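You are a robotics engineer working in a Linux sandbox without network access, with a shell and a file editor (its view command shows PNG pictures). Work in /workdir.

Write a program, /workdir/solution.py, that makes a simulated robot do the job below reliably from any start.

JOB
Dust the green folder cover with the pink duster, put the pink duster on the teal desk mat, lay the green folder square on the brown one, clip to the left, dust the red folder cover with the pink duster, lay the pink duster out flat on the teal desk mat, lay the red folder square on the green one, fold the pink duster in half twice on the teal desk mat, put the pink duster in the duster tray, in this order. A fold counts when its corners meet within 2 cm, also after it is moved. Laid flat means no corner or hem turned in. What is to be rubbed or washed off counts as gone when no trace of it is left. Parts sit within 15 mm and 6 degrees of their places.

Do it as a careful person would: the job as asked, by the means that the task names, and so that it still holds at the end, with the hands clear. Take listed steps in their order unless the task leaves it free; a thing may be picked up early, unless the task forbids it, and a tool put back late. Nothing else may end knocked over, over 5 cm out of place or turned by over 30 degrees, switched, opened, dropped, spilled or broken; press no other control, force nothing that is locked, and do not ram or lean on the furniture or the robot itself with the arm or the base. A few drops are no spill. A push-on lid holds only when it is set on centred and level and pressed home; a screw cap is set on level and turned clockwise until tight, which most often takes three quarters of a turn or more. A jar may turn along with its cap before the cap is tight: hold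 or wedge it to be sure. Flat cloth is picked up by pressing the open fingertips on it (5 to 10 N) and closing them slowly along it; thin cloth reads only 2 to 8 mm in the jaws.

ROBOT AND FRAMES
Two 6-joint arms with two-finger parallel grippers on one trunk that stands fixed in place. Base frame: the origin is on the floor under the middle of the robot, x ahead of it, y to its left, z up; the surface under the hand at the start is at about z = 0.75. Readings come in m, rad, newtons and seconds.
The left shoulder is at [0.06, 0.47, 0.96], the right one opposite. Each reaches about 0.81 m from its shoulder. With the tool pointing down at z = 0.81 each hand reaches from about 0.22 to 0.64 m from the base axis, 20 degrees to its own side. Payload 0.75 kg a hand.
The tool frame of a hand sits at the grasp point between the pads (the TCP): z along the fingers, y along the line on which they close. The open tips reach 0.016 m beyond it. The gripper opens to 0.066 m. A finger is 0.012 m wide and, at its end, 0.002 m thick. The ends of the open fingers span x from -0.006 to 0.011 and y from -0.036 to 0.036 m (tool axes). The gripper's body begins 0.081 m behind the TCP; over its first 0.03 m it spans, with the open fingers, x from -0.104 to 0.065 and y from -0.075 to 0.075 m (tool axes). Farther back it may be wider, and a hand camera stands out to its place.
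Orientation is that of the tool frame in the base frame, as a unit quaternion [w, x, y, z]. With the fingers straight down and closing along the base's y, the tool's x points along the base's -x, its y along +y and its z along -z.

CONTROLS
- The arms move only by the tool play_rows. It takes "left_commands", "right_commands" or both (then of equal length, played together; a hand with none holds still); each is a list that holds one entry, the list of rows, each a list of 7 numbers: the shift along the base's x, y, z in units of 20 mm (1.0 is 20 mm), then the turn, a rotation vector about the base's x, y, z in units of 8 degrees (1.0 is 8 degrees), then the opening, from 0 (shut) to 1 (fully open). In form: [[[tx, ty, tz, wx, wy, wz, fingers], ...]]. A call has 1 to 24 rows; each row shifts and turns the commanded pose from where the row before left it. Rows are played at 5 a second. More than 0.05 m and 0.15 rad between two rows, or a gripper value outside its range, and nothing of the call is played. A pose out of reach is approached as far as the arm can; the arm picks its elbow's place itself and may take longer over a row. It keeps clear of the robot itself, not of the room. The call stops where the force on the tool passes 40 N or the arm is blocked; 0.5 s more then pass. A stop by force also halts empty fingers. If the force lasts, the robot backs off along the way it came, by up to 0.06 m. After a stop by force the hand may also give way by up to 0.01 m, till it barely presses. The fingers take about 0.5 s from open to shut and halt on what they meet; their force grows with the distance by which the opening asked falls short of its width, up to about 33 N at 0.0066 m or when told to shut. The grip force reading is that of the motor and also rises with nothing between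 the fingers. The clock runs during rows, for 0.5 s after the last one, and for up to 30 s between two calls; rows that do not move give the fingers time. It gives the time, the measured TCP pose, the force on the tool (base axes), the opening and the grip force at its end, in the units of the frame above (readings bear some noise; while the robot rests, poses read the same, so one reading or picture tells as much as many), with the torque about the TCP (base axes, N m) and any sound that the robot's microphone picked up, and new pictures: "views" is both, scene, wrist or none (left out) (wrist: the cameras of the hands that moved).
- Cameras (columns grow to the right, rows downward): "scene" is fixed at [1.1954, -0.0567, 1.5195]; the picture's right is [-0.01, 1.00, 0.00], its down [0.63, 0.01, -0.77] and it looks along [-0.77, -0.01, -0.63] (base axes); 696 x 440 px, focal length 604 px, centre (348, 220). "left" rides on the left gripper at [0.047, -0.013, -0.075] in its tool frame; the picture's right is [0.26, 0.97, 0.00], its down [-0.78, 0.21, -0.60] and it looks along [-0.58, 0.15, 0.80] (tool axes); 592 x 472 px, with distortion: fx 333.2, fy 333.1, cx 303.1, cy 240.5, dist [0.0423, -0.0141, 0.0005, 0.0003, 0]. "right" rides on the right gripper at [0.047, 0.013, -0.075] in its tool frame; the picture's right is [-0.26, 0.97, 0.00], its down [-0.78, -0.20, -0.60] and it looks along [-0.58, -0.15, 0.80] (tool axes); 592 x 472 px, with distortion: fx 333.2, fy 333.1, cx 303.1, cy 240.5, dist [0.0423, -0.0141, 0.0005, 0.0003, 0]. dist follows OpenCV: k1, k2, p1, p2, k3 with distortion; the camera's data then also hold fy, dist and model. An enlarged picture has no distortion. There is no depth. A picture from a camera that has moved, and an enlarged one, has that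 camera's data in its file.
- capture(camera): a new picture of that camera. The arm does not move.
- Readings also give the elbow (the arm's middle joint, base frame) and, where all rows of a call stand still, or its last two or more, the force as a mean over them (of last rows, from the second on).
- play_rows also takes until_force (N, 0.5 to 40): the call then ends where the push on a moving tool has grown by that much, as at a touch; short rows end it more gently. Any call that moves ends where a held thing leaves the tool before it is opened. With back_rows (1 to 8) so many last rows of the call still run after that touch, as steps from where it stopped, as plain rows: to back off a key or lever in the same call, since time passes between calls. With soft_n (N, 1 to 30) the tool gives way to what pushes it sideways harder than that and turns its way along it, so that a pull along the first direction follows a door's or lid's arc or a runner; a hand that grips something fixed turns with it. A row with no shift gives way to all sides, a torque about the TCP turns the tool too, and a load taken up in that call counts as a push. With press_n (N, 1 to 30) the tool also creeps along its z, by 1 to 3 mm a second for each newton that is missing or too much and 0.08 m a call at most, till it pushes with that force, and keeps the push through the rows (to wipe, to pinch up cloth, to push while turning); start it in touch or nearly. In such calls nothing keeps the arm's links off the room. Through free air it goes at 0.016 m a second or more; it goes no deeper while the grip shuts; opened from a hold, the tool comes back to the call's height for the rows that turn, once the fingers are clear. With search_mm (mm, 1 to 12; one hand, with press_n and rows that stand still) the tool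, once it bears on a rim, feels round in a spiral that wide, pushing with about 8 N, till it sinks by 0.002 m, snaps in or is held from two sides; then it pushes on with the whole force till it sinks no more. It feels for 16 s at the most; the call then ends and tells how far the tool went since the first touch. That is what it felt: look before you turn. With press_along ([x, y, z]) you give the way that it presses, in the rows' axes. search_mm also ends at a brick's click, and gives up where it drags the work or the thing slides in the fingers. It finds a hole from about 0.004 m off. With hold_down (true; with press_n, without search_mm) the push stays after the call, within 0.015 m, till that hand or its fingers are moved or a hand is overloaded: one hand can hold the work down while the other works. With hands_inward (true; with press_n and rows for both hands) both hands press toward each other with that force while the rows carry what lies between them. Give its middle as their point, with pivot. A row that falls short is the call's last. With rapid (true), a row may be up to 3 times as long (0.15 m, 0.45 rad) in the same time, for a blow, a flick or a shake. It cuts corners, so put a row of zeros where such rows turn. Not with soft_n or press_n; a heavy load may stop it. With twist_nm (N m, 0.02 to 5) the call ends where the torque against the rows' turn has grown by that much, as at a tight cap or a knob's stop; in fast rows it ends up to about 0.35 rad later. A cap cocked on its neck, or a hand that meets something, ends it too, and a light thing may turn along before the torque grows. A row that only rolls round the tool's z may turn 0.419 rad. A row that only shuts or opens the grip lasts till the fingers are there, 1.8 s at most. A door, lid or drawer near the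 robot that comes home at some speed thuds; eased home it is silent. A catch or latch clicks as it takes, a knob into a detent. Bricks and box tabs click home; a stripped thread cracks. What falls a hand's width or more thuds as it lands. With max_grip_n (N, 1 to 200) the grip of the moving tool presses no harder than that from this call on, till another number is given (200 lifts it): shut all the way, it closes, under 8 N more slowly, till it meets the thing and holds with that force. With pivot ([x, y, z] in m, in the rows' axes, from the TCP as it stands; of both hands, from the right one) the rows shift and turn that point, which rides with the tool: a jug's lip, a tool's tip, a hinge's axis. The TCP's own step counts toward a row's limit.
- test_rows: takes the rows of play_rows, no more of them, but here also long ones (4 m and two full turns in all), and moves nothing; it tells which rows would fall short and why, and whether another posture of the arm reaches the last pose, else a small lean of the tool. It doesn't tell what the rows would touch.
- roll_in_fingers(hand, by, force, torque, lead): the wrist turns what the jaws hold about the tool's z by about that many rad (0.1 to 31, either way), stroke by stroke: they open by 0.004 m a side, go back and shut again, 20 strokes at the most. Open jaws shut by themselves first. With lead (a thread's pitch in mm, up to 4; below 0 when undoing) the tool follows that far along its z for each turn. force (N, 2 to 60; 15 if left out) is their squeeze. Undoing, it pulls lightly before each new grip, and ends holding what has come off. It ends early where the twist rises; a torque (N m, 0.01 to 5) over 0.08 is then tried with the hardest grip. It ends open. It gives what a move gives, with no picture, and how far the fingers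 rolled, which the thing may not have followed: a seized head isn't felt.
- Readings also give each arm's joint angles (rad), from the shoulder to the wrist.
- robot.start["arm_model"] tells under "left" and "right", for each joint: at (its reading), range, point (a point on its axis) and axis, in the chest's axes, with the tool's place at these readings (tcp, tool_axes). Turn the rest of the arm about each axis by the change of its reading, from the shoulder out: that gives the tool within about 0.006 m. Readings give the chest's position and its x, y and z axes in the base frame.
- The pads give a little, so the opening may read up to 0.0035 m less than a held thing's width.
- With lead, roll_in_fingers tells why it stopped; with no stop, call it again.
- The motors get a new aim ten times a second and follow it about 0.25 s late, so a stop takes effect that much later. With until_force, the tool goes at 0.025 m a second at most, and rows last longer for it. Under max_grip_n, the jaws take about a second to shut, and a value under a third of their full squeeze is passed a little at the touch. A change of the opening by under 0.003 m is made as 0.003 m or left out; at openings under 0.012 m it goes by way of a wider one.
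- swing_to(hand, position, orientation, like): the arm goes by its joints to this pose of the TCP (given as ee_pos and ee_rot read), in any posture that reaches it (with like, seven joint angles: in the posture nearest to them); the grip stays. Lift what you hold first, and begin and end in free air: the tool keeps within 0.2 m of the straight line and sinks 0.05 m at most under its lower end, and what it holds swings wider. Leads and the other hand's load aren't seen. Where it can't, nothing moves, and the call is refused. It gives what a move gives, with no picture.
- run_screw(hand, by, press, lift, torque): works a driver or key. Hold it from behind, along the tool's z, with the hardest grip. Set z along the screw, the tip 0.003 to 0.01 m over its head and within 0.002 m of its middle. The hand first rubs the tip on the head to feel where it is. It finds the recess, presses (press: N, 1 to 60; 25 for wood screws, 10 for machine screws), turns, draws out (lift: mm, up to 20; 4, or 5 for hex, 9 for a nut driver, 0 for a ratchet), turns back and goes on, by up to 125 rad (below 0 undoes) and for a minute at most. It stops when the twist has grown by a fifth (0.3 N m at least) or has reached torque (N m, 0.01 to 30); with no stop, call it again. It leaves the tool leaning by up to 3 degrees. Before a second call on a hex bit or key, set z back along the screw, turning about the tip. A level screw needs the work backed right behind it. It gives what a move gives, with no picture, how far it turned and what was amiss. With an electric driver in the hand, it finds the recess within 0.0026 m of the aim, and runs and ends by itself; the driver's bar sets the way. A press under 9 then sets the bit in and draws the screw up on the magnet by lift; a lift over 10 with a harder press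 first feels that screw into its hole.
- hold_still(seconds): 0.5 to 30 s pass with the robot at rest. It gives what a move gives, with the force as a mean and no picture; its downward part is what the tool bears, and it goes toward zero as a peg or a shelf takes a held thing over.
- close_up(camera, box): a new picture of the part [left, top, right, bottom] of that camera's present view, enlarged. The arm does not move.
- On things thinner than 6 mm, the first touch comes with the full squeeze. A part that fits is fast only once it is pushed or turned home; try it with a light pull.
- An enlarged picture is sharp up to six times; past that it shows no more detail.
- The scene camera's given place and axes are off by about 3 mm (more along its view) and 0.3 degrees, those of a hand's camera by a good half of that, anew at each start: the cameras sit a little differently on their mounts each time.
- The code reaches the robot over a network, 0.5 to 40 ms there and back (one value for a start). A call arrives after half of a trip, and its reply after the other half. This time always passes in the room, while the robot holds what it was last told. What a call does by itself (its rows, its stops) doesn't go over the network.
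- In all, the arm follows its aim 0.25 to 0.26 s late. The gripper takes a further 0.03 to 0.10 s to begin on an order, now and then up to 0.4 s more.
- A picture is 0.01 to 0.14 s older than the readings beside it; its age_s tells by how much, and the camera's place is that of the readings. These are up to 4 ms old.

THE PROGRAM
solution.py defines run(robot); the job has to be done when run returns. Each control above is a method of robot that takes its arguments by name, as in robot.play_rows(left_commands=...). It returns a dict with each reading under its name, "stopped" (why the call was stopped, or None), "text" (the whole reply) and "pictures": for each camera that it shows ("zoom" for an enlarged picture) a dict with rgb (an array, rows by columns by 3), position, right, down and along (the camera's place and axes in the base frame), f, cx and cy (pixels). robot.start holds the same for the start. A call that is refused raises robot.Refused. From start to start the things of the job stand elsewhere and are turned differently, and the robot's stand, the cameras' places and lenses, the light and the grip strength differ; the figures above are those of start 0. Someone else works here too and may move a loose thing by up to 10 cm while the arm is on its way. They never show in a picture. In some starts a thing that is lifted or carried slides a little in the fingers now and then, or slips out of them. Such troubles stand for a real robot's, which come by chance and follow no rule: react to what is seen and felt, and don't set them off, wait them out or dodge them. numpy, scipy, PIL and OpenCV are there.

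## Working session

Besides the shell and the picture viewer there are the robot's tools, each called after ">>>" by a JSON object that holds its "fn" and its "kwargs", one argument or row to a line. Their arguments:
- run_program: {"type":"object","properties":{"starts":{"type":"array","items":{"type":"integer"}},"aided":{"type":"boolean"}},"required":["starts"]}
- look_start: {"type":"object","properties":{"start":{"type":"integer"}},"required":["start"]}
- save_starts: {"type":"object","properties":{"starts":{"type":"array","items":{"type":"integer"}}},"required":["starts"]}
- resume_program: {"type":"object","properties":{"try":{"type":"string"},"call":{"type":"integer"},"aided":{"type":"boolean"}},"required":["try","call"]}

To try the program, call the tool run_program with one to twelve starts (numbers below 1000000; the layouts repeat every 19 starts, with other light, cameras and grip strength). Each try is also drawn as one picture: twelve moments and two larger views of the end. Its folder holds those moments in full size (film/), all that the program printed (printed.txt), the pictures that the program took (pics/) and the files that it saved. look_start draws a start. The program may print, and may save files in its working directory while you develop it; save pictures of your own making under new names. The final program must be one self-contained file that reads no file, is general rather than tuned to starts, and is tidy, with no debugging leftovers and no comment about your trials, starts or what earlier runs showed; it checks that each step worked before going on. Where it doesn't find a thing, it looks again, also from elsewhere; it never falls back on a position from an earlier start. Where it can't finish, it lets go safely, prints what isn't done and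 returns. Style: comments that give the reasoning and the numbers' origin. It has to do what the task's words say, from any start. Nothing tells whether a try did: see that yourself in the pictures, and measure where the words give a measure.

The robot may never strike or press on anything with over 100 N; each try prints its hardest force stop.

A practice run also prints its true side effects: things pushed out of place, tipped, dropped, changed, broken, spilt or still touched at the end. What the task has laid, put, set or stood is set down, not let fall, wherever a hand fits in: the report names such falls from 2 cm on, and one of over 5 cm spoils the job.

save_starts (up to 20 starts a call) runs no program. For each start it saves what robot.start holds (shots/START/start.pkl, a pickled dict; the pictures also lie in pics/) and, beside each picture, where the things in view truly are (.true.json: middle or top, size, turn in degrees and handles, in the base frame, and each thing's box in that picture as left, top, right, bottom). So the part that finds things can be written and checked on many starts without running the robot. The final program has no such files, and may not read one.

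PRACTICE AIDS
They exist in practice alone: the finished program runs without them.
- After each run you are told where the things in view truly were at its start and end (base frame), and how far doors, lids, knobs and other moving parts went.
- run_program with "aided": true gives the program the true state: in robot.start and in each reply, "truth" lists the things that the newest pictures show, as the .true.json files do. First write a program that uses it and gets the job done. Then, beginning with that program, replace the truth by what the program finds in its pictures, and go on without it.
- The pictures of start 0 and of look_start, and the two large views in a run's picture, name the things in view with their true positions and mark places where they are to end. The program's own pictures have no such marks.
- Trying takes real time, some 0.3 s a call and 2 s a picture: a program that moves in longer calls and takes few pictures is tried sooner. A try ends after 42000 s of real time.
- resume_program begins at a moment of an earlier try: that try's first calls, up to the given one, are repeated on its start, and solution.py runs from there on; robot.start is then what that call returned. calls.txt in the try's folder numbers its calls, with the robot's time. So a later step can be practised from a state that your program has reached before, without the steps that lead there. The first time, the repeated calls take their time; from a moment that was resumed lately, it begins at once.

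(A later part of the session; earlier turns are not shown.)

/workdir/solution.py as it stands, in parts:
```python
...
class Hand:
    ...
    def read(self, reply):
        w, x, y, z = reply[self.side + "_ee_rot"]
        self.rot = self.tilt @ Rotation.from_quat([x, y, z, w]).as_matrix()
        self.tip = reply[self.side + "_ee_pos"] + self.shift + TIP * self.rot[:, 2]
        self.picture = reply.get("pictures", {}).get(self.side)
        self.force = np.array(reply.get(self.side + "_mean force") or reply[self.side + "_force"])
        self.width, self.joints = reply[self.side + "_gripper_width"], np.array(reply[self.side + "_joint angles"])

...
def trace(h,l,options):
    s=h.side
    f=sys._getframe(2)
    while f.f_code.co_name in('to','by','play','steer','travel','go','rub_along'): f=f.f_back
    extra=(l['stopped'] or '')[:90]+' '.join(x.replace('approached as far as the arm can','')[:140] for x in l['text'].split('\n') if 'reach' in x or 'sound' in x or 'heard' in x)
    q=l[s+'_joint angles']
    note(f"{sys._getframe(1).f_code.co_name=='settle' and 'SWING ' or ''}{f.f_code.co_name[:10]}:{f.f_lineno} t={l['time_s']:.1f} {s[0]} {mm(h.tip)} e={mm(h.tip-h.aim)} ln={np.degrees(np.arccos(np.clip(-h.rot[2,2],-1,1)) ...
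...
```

View /workdir/tmp/a.png

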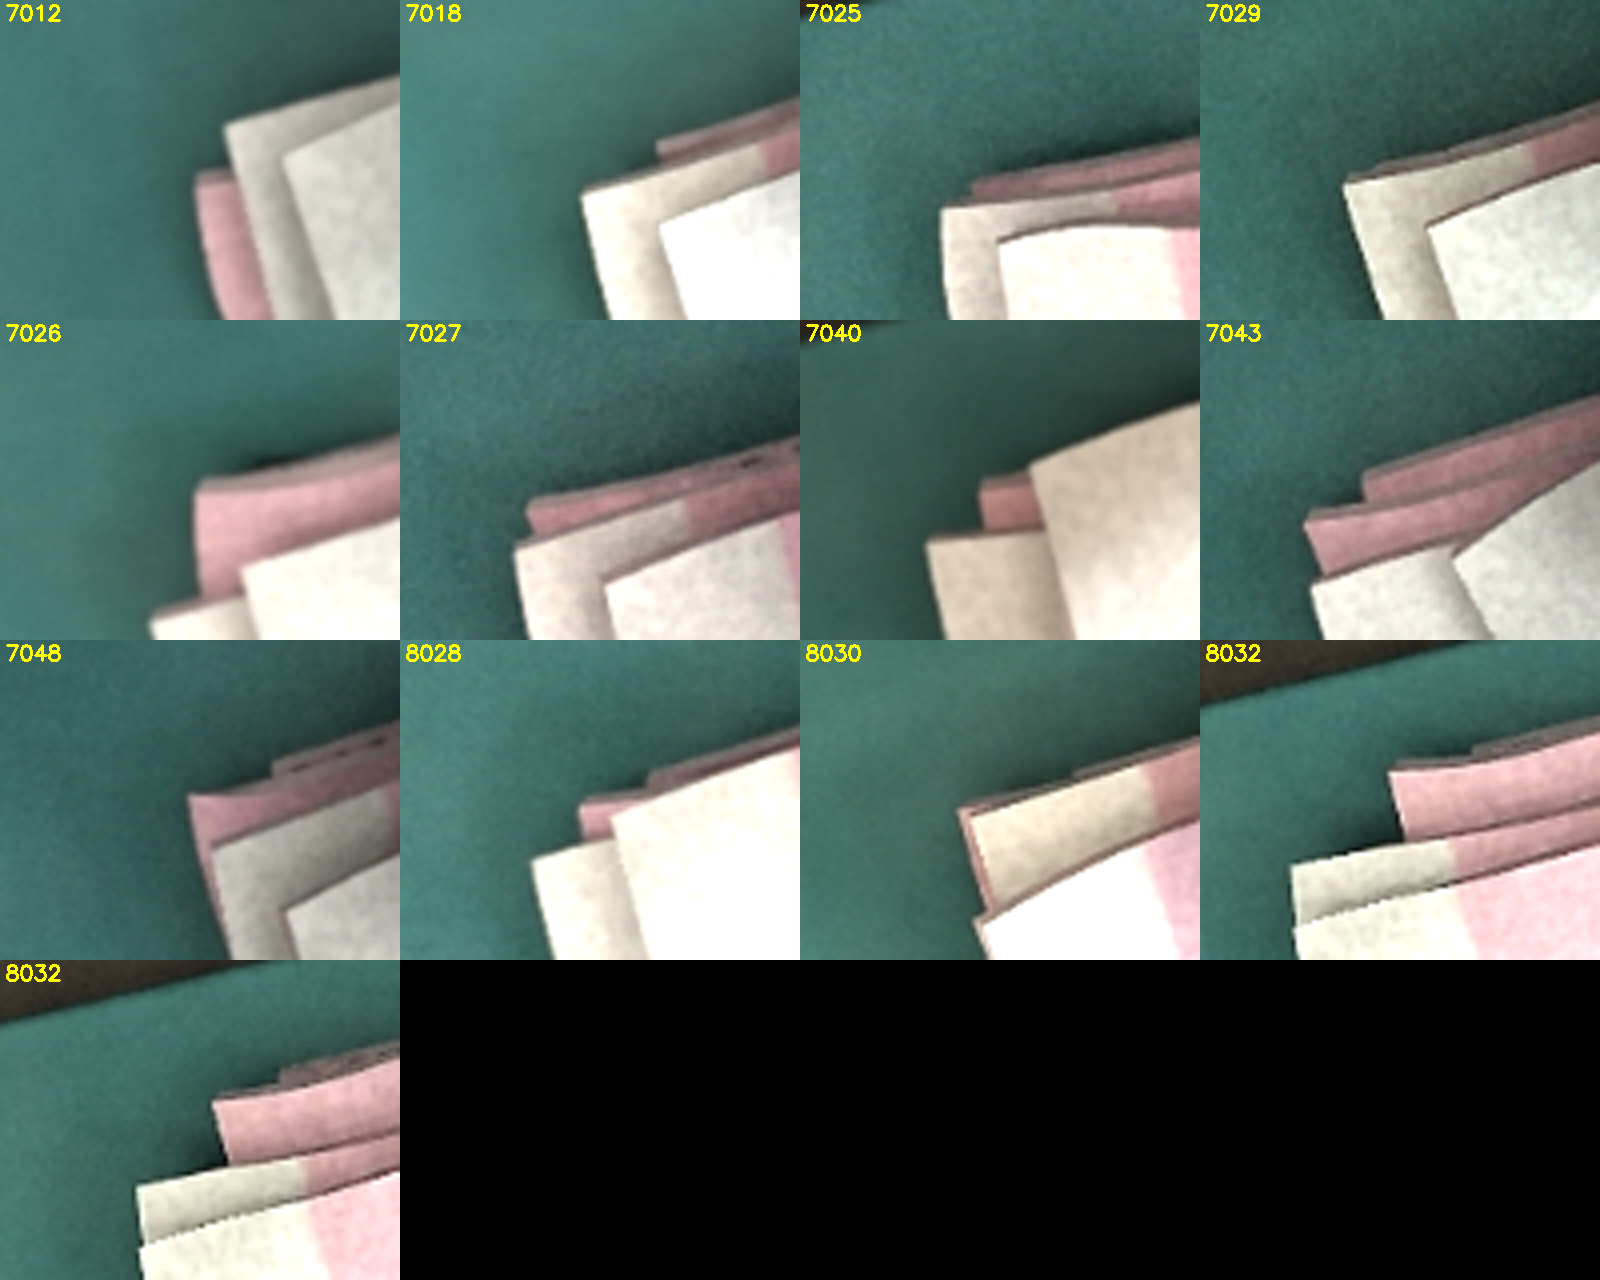

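```bash
cd /workdir && grep -n -A32 "def pat" runs/018_start3003/solution.py | cut -c1-170 | head -75; python - <<'EOF'
import re,glob,numpy as np
for f in sorted(glob.glob('runs/018_*/trace.txt'))+glob.glob('runs/016_*1915/trace.txt'):
    T=open(f).read(); v=re.search(r'# variant (.*)',T); T=T.split('### fold the duster twice',1)[-1]; print(f[14:18],v and v[1]); ref=None
    for m in re.finditer(r'^## (\w+) (\[\[.*\]\])',T,re.M):
        o=np.array([[int(x) for x in r.split()] for r in re.findall(r'\[([-\d ]+)\]',m[2])]); g=max(np.linalg.norm((a-b)[:2]) for a in o for b in o)
        if g<70 and m[1] not in('placed','low','down','shut','lifted','spine','wall','in1','in','let'):
            ref=o[2] if ref is None else ref
            print('   %-8s'%m[1],' '.join('%3d %3d %2d,'%tuple(o[i]-ref) for i in(2,1,0,3)) if m[1]!='end' else '','g%.0f'%g)
EOF
```

```text
183:    def path(self):
184-        return Path(self)
185-
186-    def rows(self, poses):
187-        rows, tcp, rot = [], self.aim - TIP * self.aim_rot[:, 2], self.aim_rot
188-        for tip, next_rot, grip in poses:
189-            shift, rotation = tip - TIP * next_rot[:, 2] - tcp, turn_between(rot, next_rot)
190-            shift *= min(1, 0.0499 / max(np.linalg.norm(shift), 1e-9))
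191-            rotation *= min(1, 0.149 / max(np.linalg.norm(rotation), 1e-9))
192-            rows.append([*(shift / ROW_SHIFT).tolist(), *(rotation @ self.tilt / ROW_TURN).tolist(), float(np.clip(grip / JAW, 0, 1))])
193-            tcp, rot = tcp + shift, turn(rotation, 1) @ rot
194-        return rows, tcp + TIP * rot[:, 2], rot
195-
196-    def settle(self):
197-        """At the parking place: after a stop the aim is only roughly known, and the wrist may have
198-        flipped over. A swing by the joints to the same pose puts both right."""
199-        if self.park_joints is None:
200-            self.park_joints = self.joints
201-        if np.linalg.norm(self.tip - self.park) > 0.011 or np.abs(self.joints - self.park_joints).max() > 0.4:
202-            x, y, z, w = Rotation.from_matrix(self.tilt.T @ self.park_rot).as_quat().tolist()
203-            position = self.park - TIP * self.park_rot[:, 2] - self.shift
204-            reply = self.robot.swing_to(hand=self.side, position=position.tolist(), orientation=[w, x, y, z], like=self.park_joints.tolist())
205-            self.read(reply)
206-            self.aim, self.aim_rot = self.park, self.park_rot
207-            trace(self, reply, {}) #D
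208-
209-
210-def play(*paths, **options):
211-    """Follow the paths of one or both hands together. Goes on past a row that falls short of reach and
212-    past a shift of the load in the jaws; raises Slipped at a lost load and Blocked at any other stop."""
213-    length = max(len(path.poses) for path in paths)
214-    for path in paths:
215-        path.poses += [(path.tip, path.rot, path.grip)] * (length - len(path.poses))
--
1220:    def pat(self, point, direction, protrusion):
1221-        """With the sides of both open fingers, push what protrudes beyond that point of an edge back to it."""
1222-        hand, rot = self.right, pointing(azimuth(direction))
1223-        end = at_height(point - direction * 0.006, MAT_TOP + 0.004)
1224-        start = end - direction * (max(protrusion, 0) + 0.022)
1225-        play(hand.path().to(start + 0.05 * Z, rot, JAW, step=0.035))
1226-        steer((hand, start + 0.016 * Z, rot))
1227-        steer((hand, start + 0.004 * Z + 0.006 * direction, rot), step=0.008)
1228-        steer((hand, end - 0.007 * direction, rot), step=0.008)
1229-        log("patting", [Goal(hand, end)]) #D
1230-        steer((hand, end, rot), step=0.008)
1231-        log("patting", [Goal(hand, end)]) #D
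1232-        play(hand.path().by(-0.03 * direction + 0.008 * Z, step=0.015).by(0.06 * Z))
1233-        log("patted") #D
1234-
1235-    def even_up(self, corner, across):
1236-        """Pat the hems, which were laid a little too far, flush with the bottom corner."""
1237-        ahead = np.cross(across, Z)
1238-        seen = self.look_at_packet(corner, across)
1239-        beyond = corner - seen if seen is not None else 0.02 * (ahead + across)
1240-        self.pat(corner + ahead * (0.012 + JAW / 2) - across * PAT[1], across, beyond @ across)
1241-        self.pat(corner + across * (0.010 + JAW / 2) - ahead * PAT[0], ahead, beyond @ ahead)
1242-        self.look_at_packet(corner, across)
1243-
1244-    def fold_twice(self):
1245-        if not self.lies_flat():
1246-            self.lay_flat()
1247-        self.packet = self.second_fold(self.first_fold())
1248-
1249-    def into_tray(self, near):
1250-        """Take the packet by its fold and draw it over the tray's wall. It stays nearly flat all the way;
1251-        hung up, its layers would fan out."""
1252-        corner, across = self.packet
2016 2 (0 -0.001) (-0.006 -0.005)
   inspect    0   0  0,   0  -5  5, -13  -6 11, -17   4 18, g19
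   patting    0   0  0,   0  -5  5, -13  -6 11, -17   4 18, g19
   patting    0   0  0,  -3   1  5, -16  -1 14, -19   6 18, g20
   patted     1  -1  0,  -1  -3  5, -14  -4 11, -19   6 17, g21
   patting    1  -1  1,   1  -3  6,  -8  -2  9, -10   9 15, g16
   patting    1   0  2,   6  -3  7,   0  -1  8,  -5  10 15, g17
   patted     0  -1  0,   4  -4  4, -11  -4  8, -17   6 14, g23
   inspect    0  -1  0,   4  -4  4, -11  -4  8, -17   6 14, g23
   fold2      0  -1  0,   4  -4  4, -11  -4  8, -17   6 14, g23
   end       g19
2021 7 (-0.005 -0.007) (-0.011 -0.013)
   over2      0   0  0,   2 -12  3, -31  41 90, -25  46 97, g64
   inspect    0   0 -2,   2 -12  2, -14 -10  4, -11  -8 15, g17
   patting   -1   1 -2,  -2  -7 -1, -17  -8  6, -13  -4 15, g18
   patting    0   7 -2,   1   3  1, -13   1  9, -10   5 17, g14
   patted     2   2 -2,   4  -7  2, -13  -5  4, -10  -2 15, g17
   patting    2   2  0,   8  -7  5,  -2  -2  3,   1   1 14, g11
   patting    8   5  4,  12  -4  8,   5   2  5,   8   5 16, g10
   patted     3   2 -1,   8  -7  2,  -8  -4  2,  -7  -1 12, g16
   inspect    3   2 -1,   8  -7  2,  -8  -4  2,  -7  -1 12, g16
   fold2      3   2 -1,   8  -7  2,  -8  -4  2,  -7  -1 12, g16
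   end       g18
2026 12 (-0.005 -0.007) (-0.006 -0.005)
   over2      0   0  0,  -2  -6  6, -22  41 84, -23  56 90, g65
   inspect    0   0 -3,  -3  -6  2,  -5  -4 10,  -4   3 16, g9
   patting    0   1 -3,  -4  -2  1,  -6   1 10,  -4   5 16, g7
   patting   -2  11 -3,  -6  12  2,  -8  15 11,  -6  17 19, g7
   patted     0   4 -3,  -1   0  3,  -4   3 12,  -5   9 19, g10
   patting    0   4 -2,   0   0  3,  -2   4 12,  -1  10 18, g10
   patting    2   3 -1,   5   0  4,   8   4 12,   6  10 19, g10
   patted     1   3 -3,   3  -2  2,   0   2 11,  -2   8 17, g11
   inspect    1   3 -3,   3  -2  2,   0   2 11,  -2   8 17, g11
   fold2      1   3 -3,   3  -2  2,   0   2 11,  -2   8 17, g11
   end       g12
2030 16 (-0.005 -0.007) (-0.011 -0.013)
   over2      0   0  0,  -4  -5  6, -22  26 92, -19  48 100, g55
   inspect    0   1 -3,  -4  -5  2,  -5 -24  2,  -1 -15 15, g25
   patting   -1   2 -2,  -8   2  3, -13  -8 -2,  -9   1 16, g16
   patting    2  14  1,  -5  15  7, -10   4  1,  -6  13 20, g16
   patted     5   6 -3,  -1   3  2,  -4 -12  0,  -2  -2 16, g20
   patting    5   6 -3,  -1   3  2,  -2 -13  0,  -1  -2 16, g20
   patting    5   6 -3,   1   2  2,   8 -14  8,   9  -3 20, g20
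   patted     5   6 -3,   1   1  1,   1 -14  0,   2  -4 15, g20
   inspect    5   6 -3,   1   1  1,   1 -14  0,   2  -4 15, g20
   fold2      5   6 -3,   1   1  1,   1 -14  0,   2  -4 15, g20
   end       g24
3003 1 (0.005 0.005) (-0.006 -0.005)
   over2      0   0  0,   0  -8  4, -34  48 86, -23  55 95, g67
   inspect    0   0 -3,   0 -10  1, -25   3  0, -20   5 11, g28
   patting    0   0 -3,   0 -10  1, -25   3  0, -20   5 11, g28
   patting    0   0 -3,   0 -10  1, -25   3  0, -20   5 11, g28
   patted     0   0 -3,   0 -10  1, -25   3  0, -20   5 11, g28
   patting    1   1 -3,   1  -9  1, -24   3  0, -19   6 11, g28
   patting   26  11 -3,  26   0  1,   0  12  0,   3  15 10, g29
   patted    33  12 -3,  34   1  1,   8  13  0,  11  16 10, g29
   inspect   33  12 -3,  34   1  1,   8  13  0,  11  16 10, g29
   fold2     33  12 -3,  34   1  1,   8  13  0,  11  16 10, g29
   end       g30
3005 3 (-0.005 -0.007) (-0.006 -0.005)
   inspect    0   0  0,   1   1  5,  -4   5 13,  -4  17 18, g17
   patting   -2   7 -2,  -1  10  4,  -5  13 12,  -4  19 23, g12
   patting   -1  23 -1,   0  24  8,  -4  27 16,  -3  31 31, g8
   patted     2  15  0,   4  11 14,  -2  12 22,  -2  25 30, g15
   patting    2  15  0,   5  11 15,   4  13 21,   0  26 32, g16
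   patting    6  15  4,   8  15 15,  12  19 23,   3  30 38, g16
   patted     3  14  2,   5  10 13,   2  13 22,  -2  25 29, g17
   inspect    3  14  2,   5  10 13,   2  13 22,  -2  25 29, g17
   fold2      3  14  2,   5  10 13,   2  13 22,  -2  25 29, g17
   end       g30
3006 4 (0.005 0.005) (-0.011 -0.013)
   inspect    0   0  0,  -4  -2  5, -22  -1  6, -23  11 19, g25
   patting    0   0  0,  -4  -2  5, -22  -1  6, -23  11 19, g25
   patting    0   1  0,  -4  -1  5, -22   1  7, -22  13 20, g25
   patted     0   0  0,  -6   2  5, -23   3  6, -23  15 20, g27
   patting    0   0  0,  -6   2  5, -23   3  6, -23  15 20, g27
   patting    1   0  2,   0   3 11,  -5   8  5, -19  19 28, g28
   patted     0   0  0,  -1   0  6, -17   3  5, -21  16 19, g26
   inspect    0   0  0,  -1   0  6, -17   3  5, -21  16 19, g26
   fold2      0   0  0,  -1   0  6, -17   3  5, -21  16 19, g26
   end       g23
3007 5 (0 -0.001) (-0.011 -0.013)
   over2      0   0  0,   0  -1  6, -29  55 81, -22  63 91, g68
   inspect    0   0 -1,   0  -1  5, -18   6  7, -15  13 15, g21
   patting   -1   2 -4,  -3   6  1, -19   9 10, -16  14 17, g19
   patting    1   9 -4,  -2  13  1, -17  12 15, -14  17 22, g18
   patted     2   4 -3,   1   3  3, -16   9  7, -15  17 16, g21
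   patting    2   4 -1,   2   5  9,  -7  13  6,  -8  20 17, g19
   patting    5   3 -3,  13   4 14,   7  13  7,  -7  19 24, g25
   patted     4   2 -1,   2   1  5, -13   8  9, -13  15 16, g21
   inspect    4   2 -1,   2   1  5, -13   8  9, -13  15 16, g21
   fold2      4   2 -1,   2   1  5, -13   8  9, -13  15 16, g21
   end       g28
3011 9 (0.005 0.005) (-0.006 -0.005)
   inspect    0   0  0,   0  -6  4,  -8  -8 13,  -3  -2 21, g11
   patting    0   0  0,   0  -6  4,  -8  -8 13,  -3  -2 21, g11
   patting    0   0  0,  -1  -2  5,  -8  -2 14,  -4   3 21, g8
   patted     0   0  0,   0  -4  5,  -8  -4 12,  -4   2 20, g9
   patting    0   0  0,   0  -4  5,  -7  -4 12,  -4   2 21, g8
   patting    0   0  0,   1  -5  4,   1   0 11,   3   4 20, g9
   patted     0   0  0,   1  -6  4,  -6  -3 14,  -4   3 20, g10
   inspect    0   0  0,   1  -6  4,  -6  -3 14,  -4   3 20, g10
   fold2      0   0  0,   1  -6  4,  -6  -3 14,  -4   3 20, g10
   end       g13
3012 10 (0 -0.001) (-0.006 -0.005)
   inspect    0   0  0,   0  -9  4, -17  -2  8, -15   0 17, g18
   patting    0   0  0,   0  -9  4, -17  -2  8, -15   0 17, g18
   patting    1   0  0,   4   1  5, -16   5 11, -13   5 20, g20
   patted     0   0  0,   4  -4  4, -16   1  7, -14   3 17, g21
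   patting    4   0  5,   7  -4  9,  -1   3  6,   1   4 16, g11
   patting    9   0  7,  11  -3 11,   5   3  7,   8   5 17, g9
   patted     2  -1  1,   6  -5  4, -11   2  7, -11   3 14, g19
   inspect    2  -1  1,   6  -5  4, -11   2  7, -11   3 14, g19
   fold2      2  -1  1,   6  -5  4, -11   2  7, -11   3 14, g19
   end       g20
3015 13 (0.005 0.005) (-0.011 -0.013)
   inspect    0   0  0,   0   3  5,  -7 -13  7,  -9   0 22, g17
   patting    0   0  0,   0   3  5,  -7 -13  7,  -9   0 22, g17
   patting   -1   5  1,   0   7  7,  -8  -7  6, -10   4 25, g16
   patted    -1   3  0,   0   6  5,  -7 -10  6, -12   4 22, g17
   patting   -1   4  0,   0   6  5,  -7 -10  6,  -7   6 15, g17
   patting    0   3  0,   8   5  5,   3 -11  8,   4   6 14, g17
   patted     0   3  0,   5   4  5,  -3 -12  6,  -9   2 21, g18
   inspect    0   3  0,   5   4  5,  -3 -12  6,  -9   2 21, g18
   fold2      0   3  0,   5   4  5,  -3 -12  6,  -9   2 21, g18
3017 15 (0 -0.001) (-0.011 -0.013)
   over2      0   0  0,  -2  -4  6, -20  34 88, -17  49 96, g55
   inspect    0   0 -3,  -2  -4  2,  -3 -16  8,  -5  -6 15, g16
   patting    0   1 -3,  -2  -3  2,  -7  -3  8,  -8   0 16, g8
   patting    1   1 -3,   0   8  5,  -5   9 10,  -6  12 19, g13
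   patted     1   1 -3,   2   1  3,  -5  -5  8,  -6   3 15, g9
   patting    1   1 -3,   2   1  3,  -5  -5  8,  -6   4 15, g9
   patting    1   1 -3,   3   0  2,   2  -5  7,   2   5 14, g10
   patted     1   1 -3,   3   0  3,  -3  -7  9,  -4   4 15, g11
   inspect    1   1 -3,   3   0  3,  -3  -7  9,  -4   4 15, g11
   fold2      1   1 -3,   3   0  3,  -3  -7  9,  -4   4 15, g11
   end       g14
1915 None
   released   0   0  0,  -3  -7  4,   6  -6 14,  10   2 22, g16
   patted    -5  11  0, -10  10  8,  -3  13 15,   4  18 23, g16
   fold2     -1   3  1,  -8   2  6,   0   4 15,   6  11 22, g17
   end       g19
```

```bash
cd /workdir && wc -l dev/m_*.py
```

```text
    65 dev/m_dbg.py
  1117 dev/m_job.py
  1079 dev/m_job_025.py
    80 dev/m_kin.py
   212 dev/m_move.py
   317 dev/m_see.py
  2870 total
```

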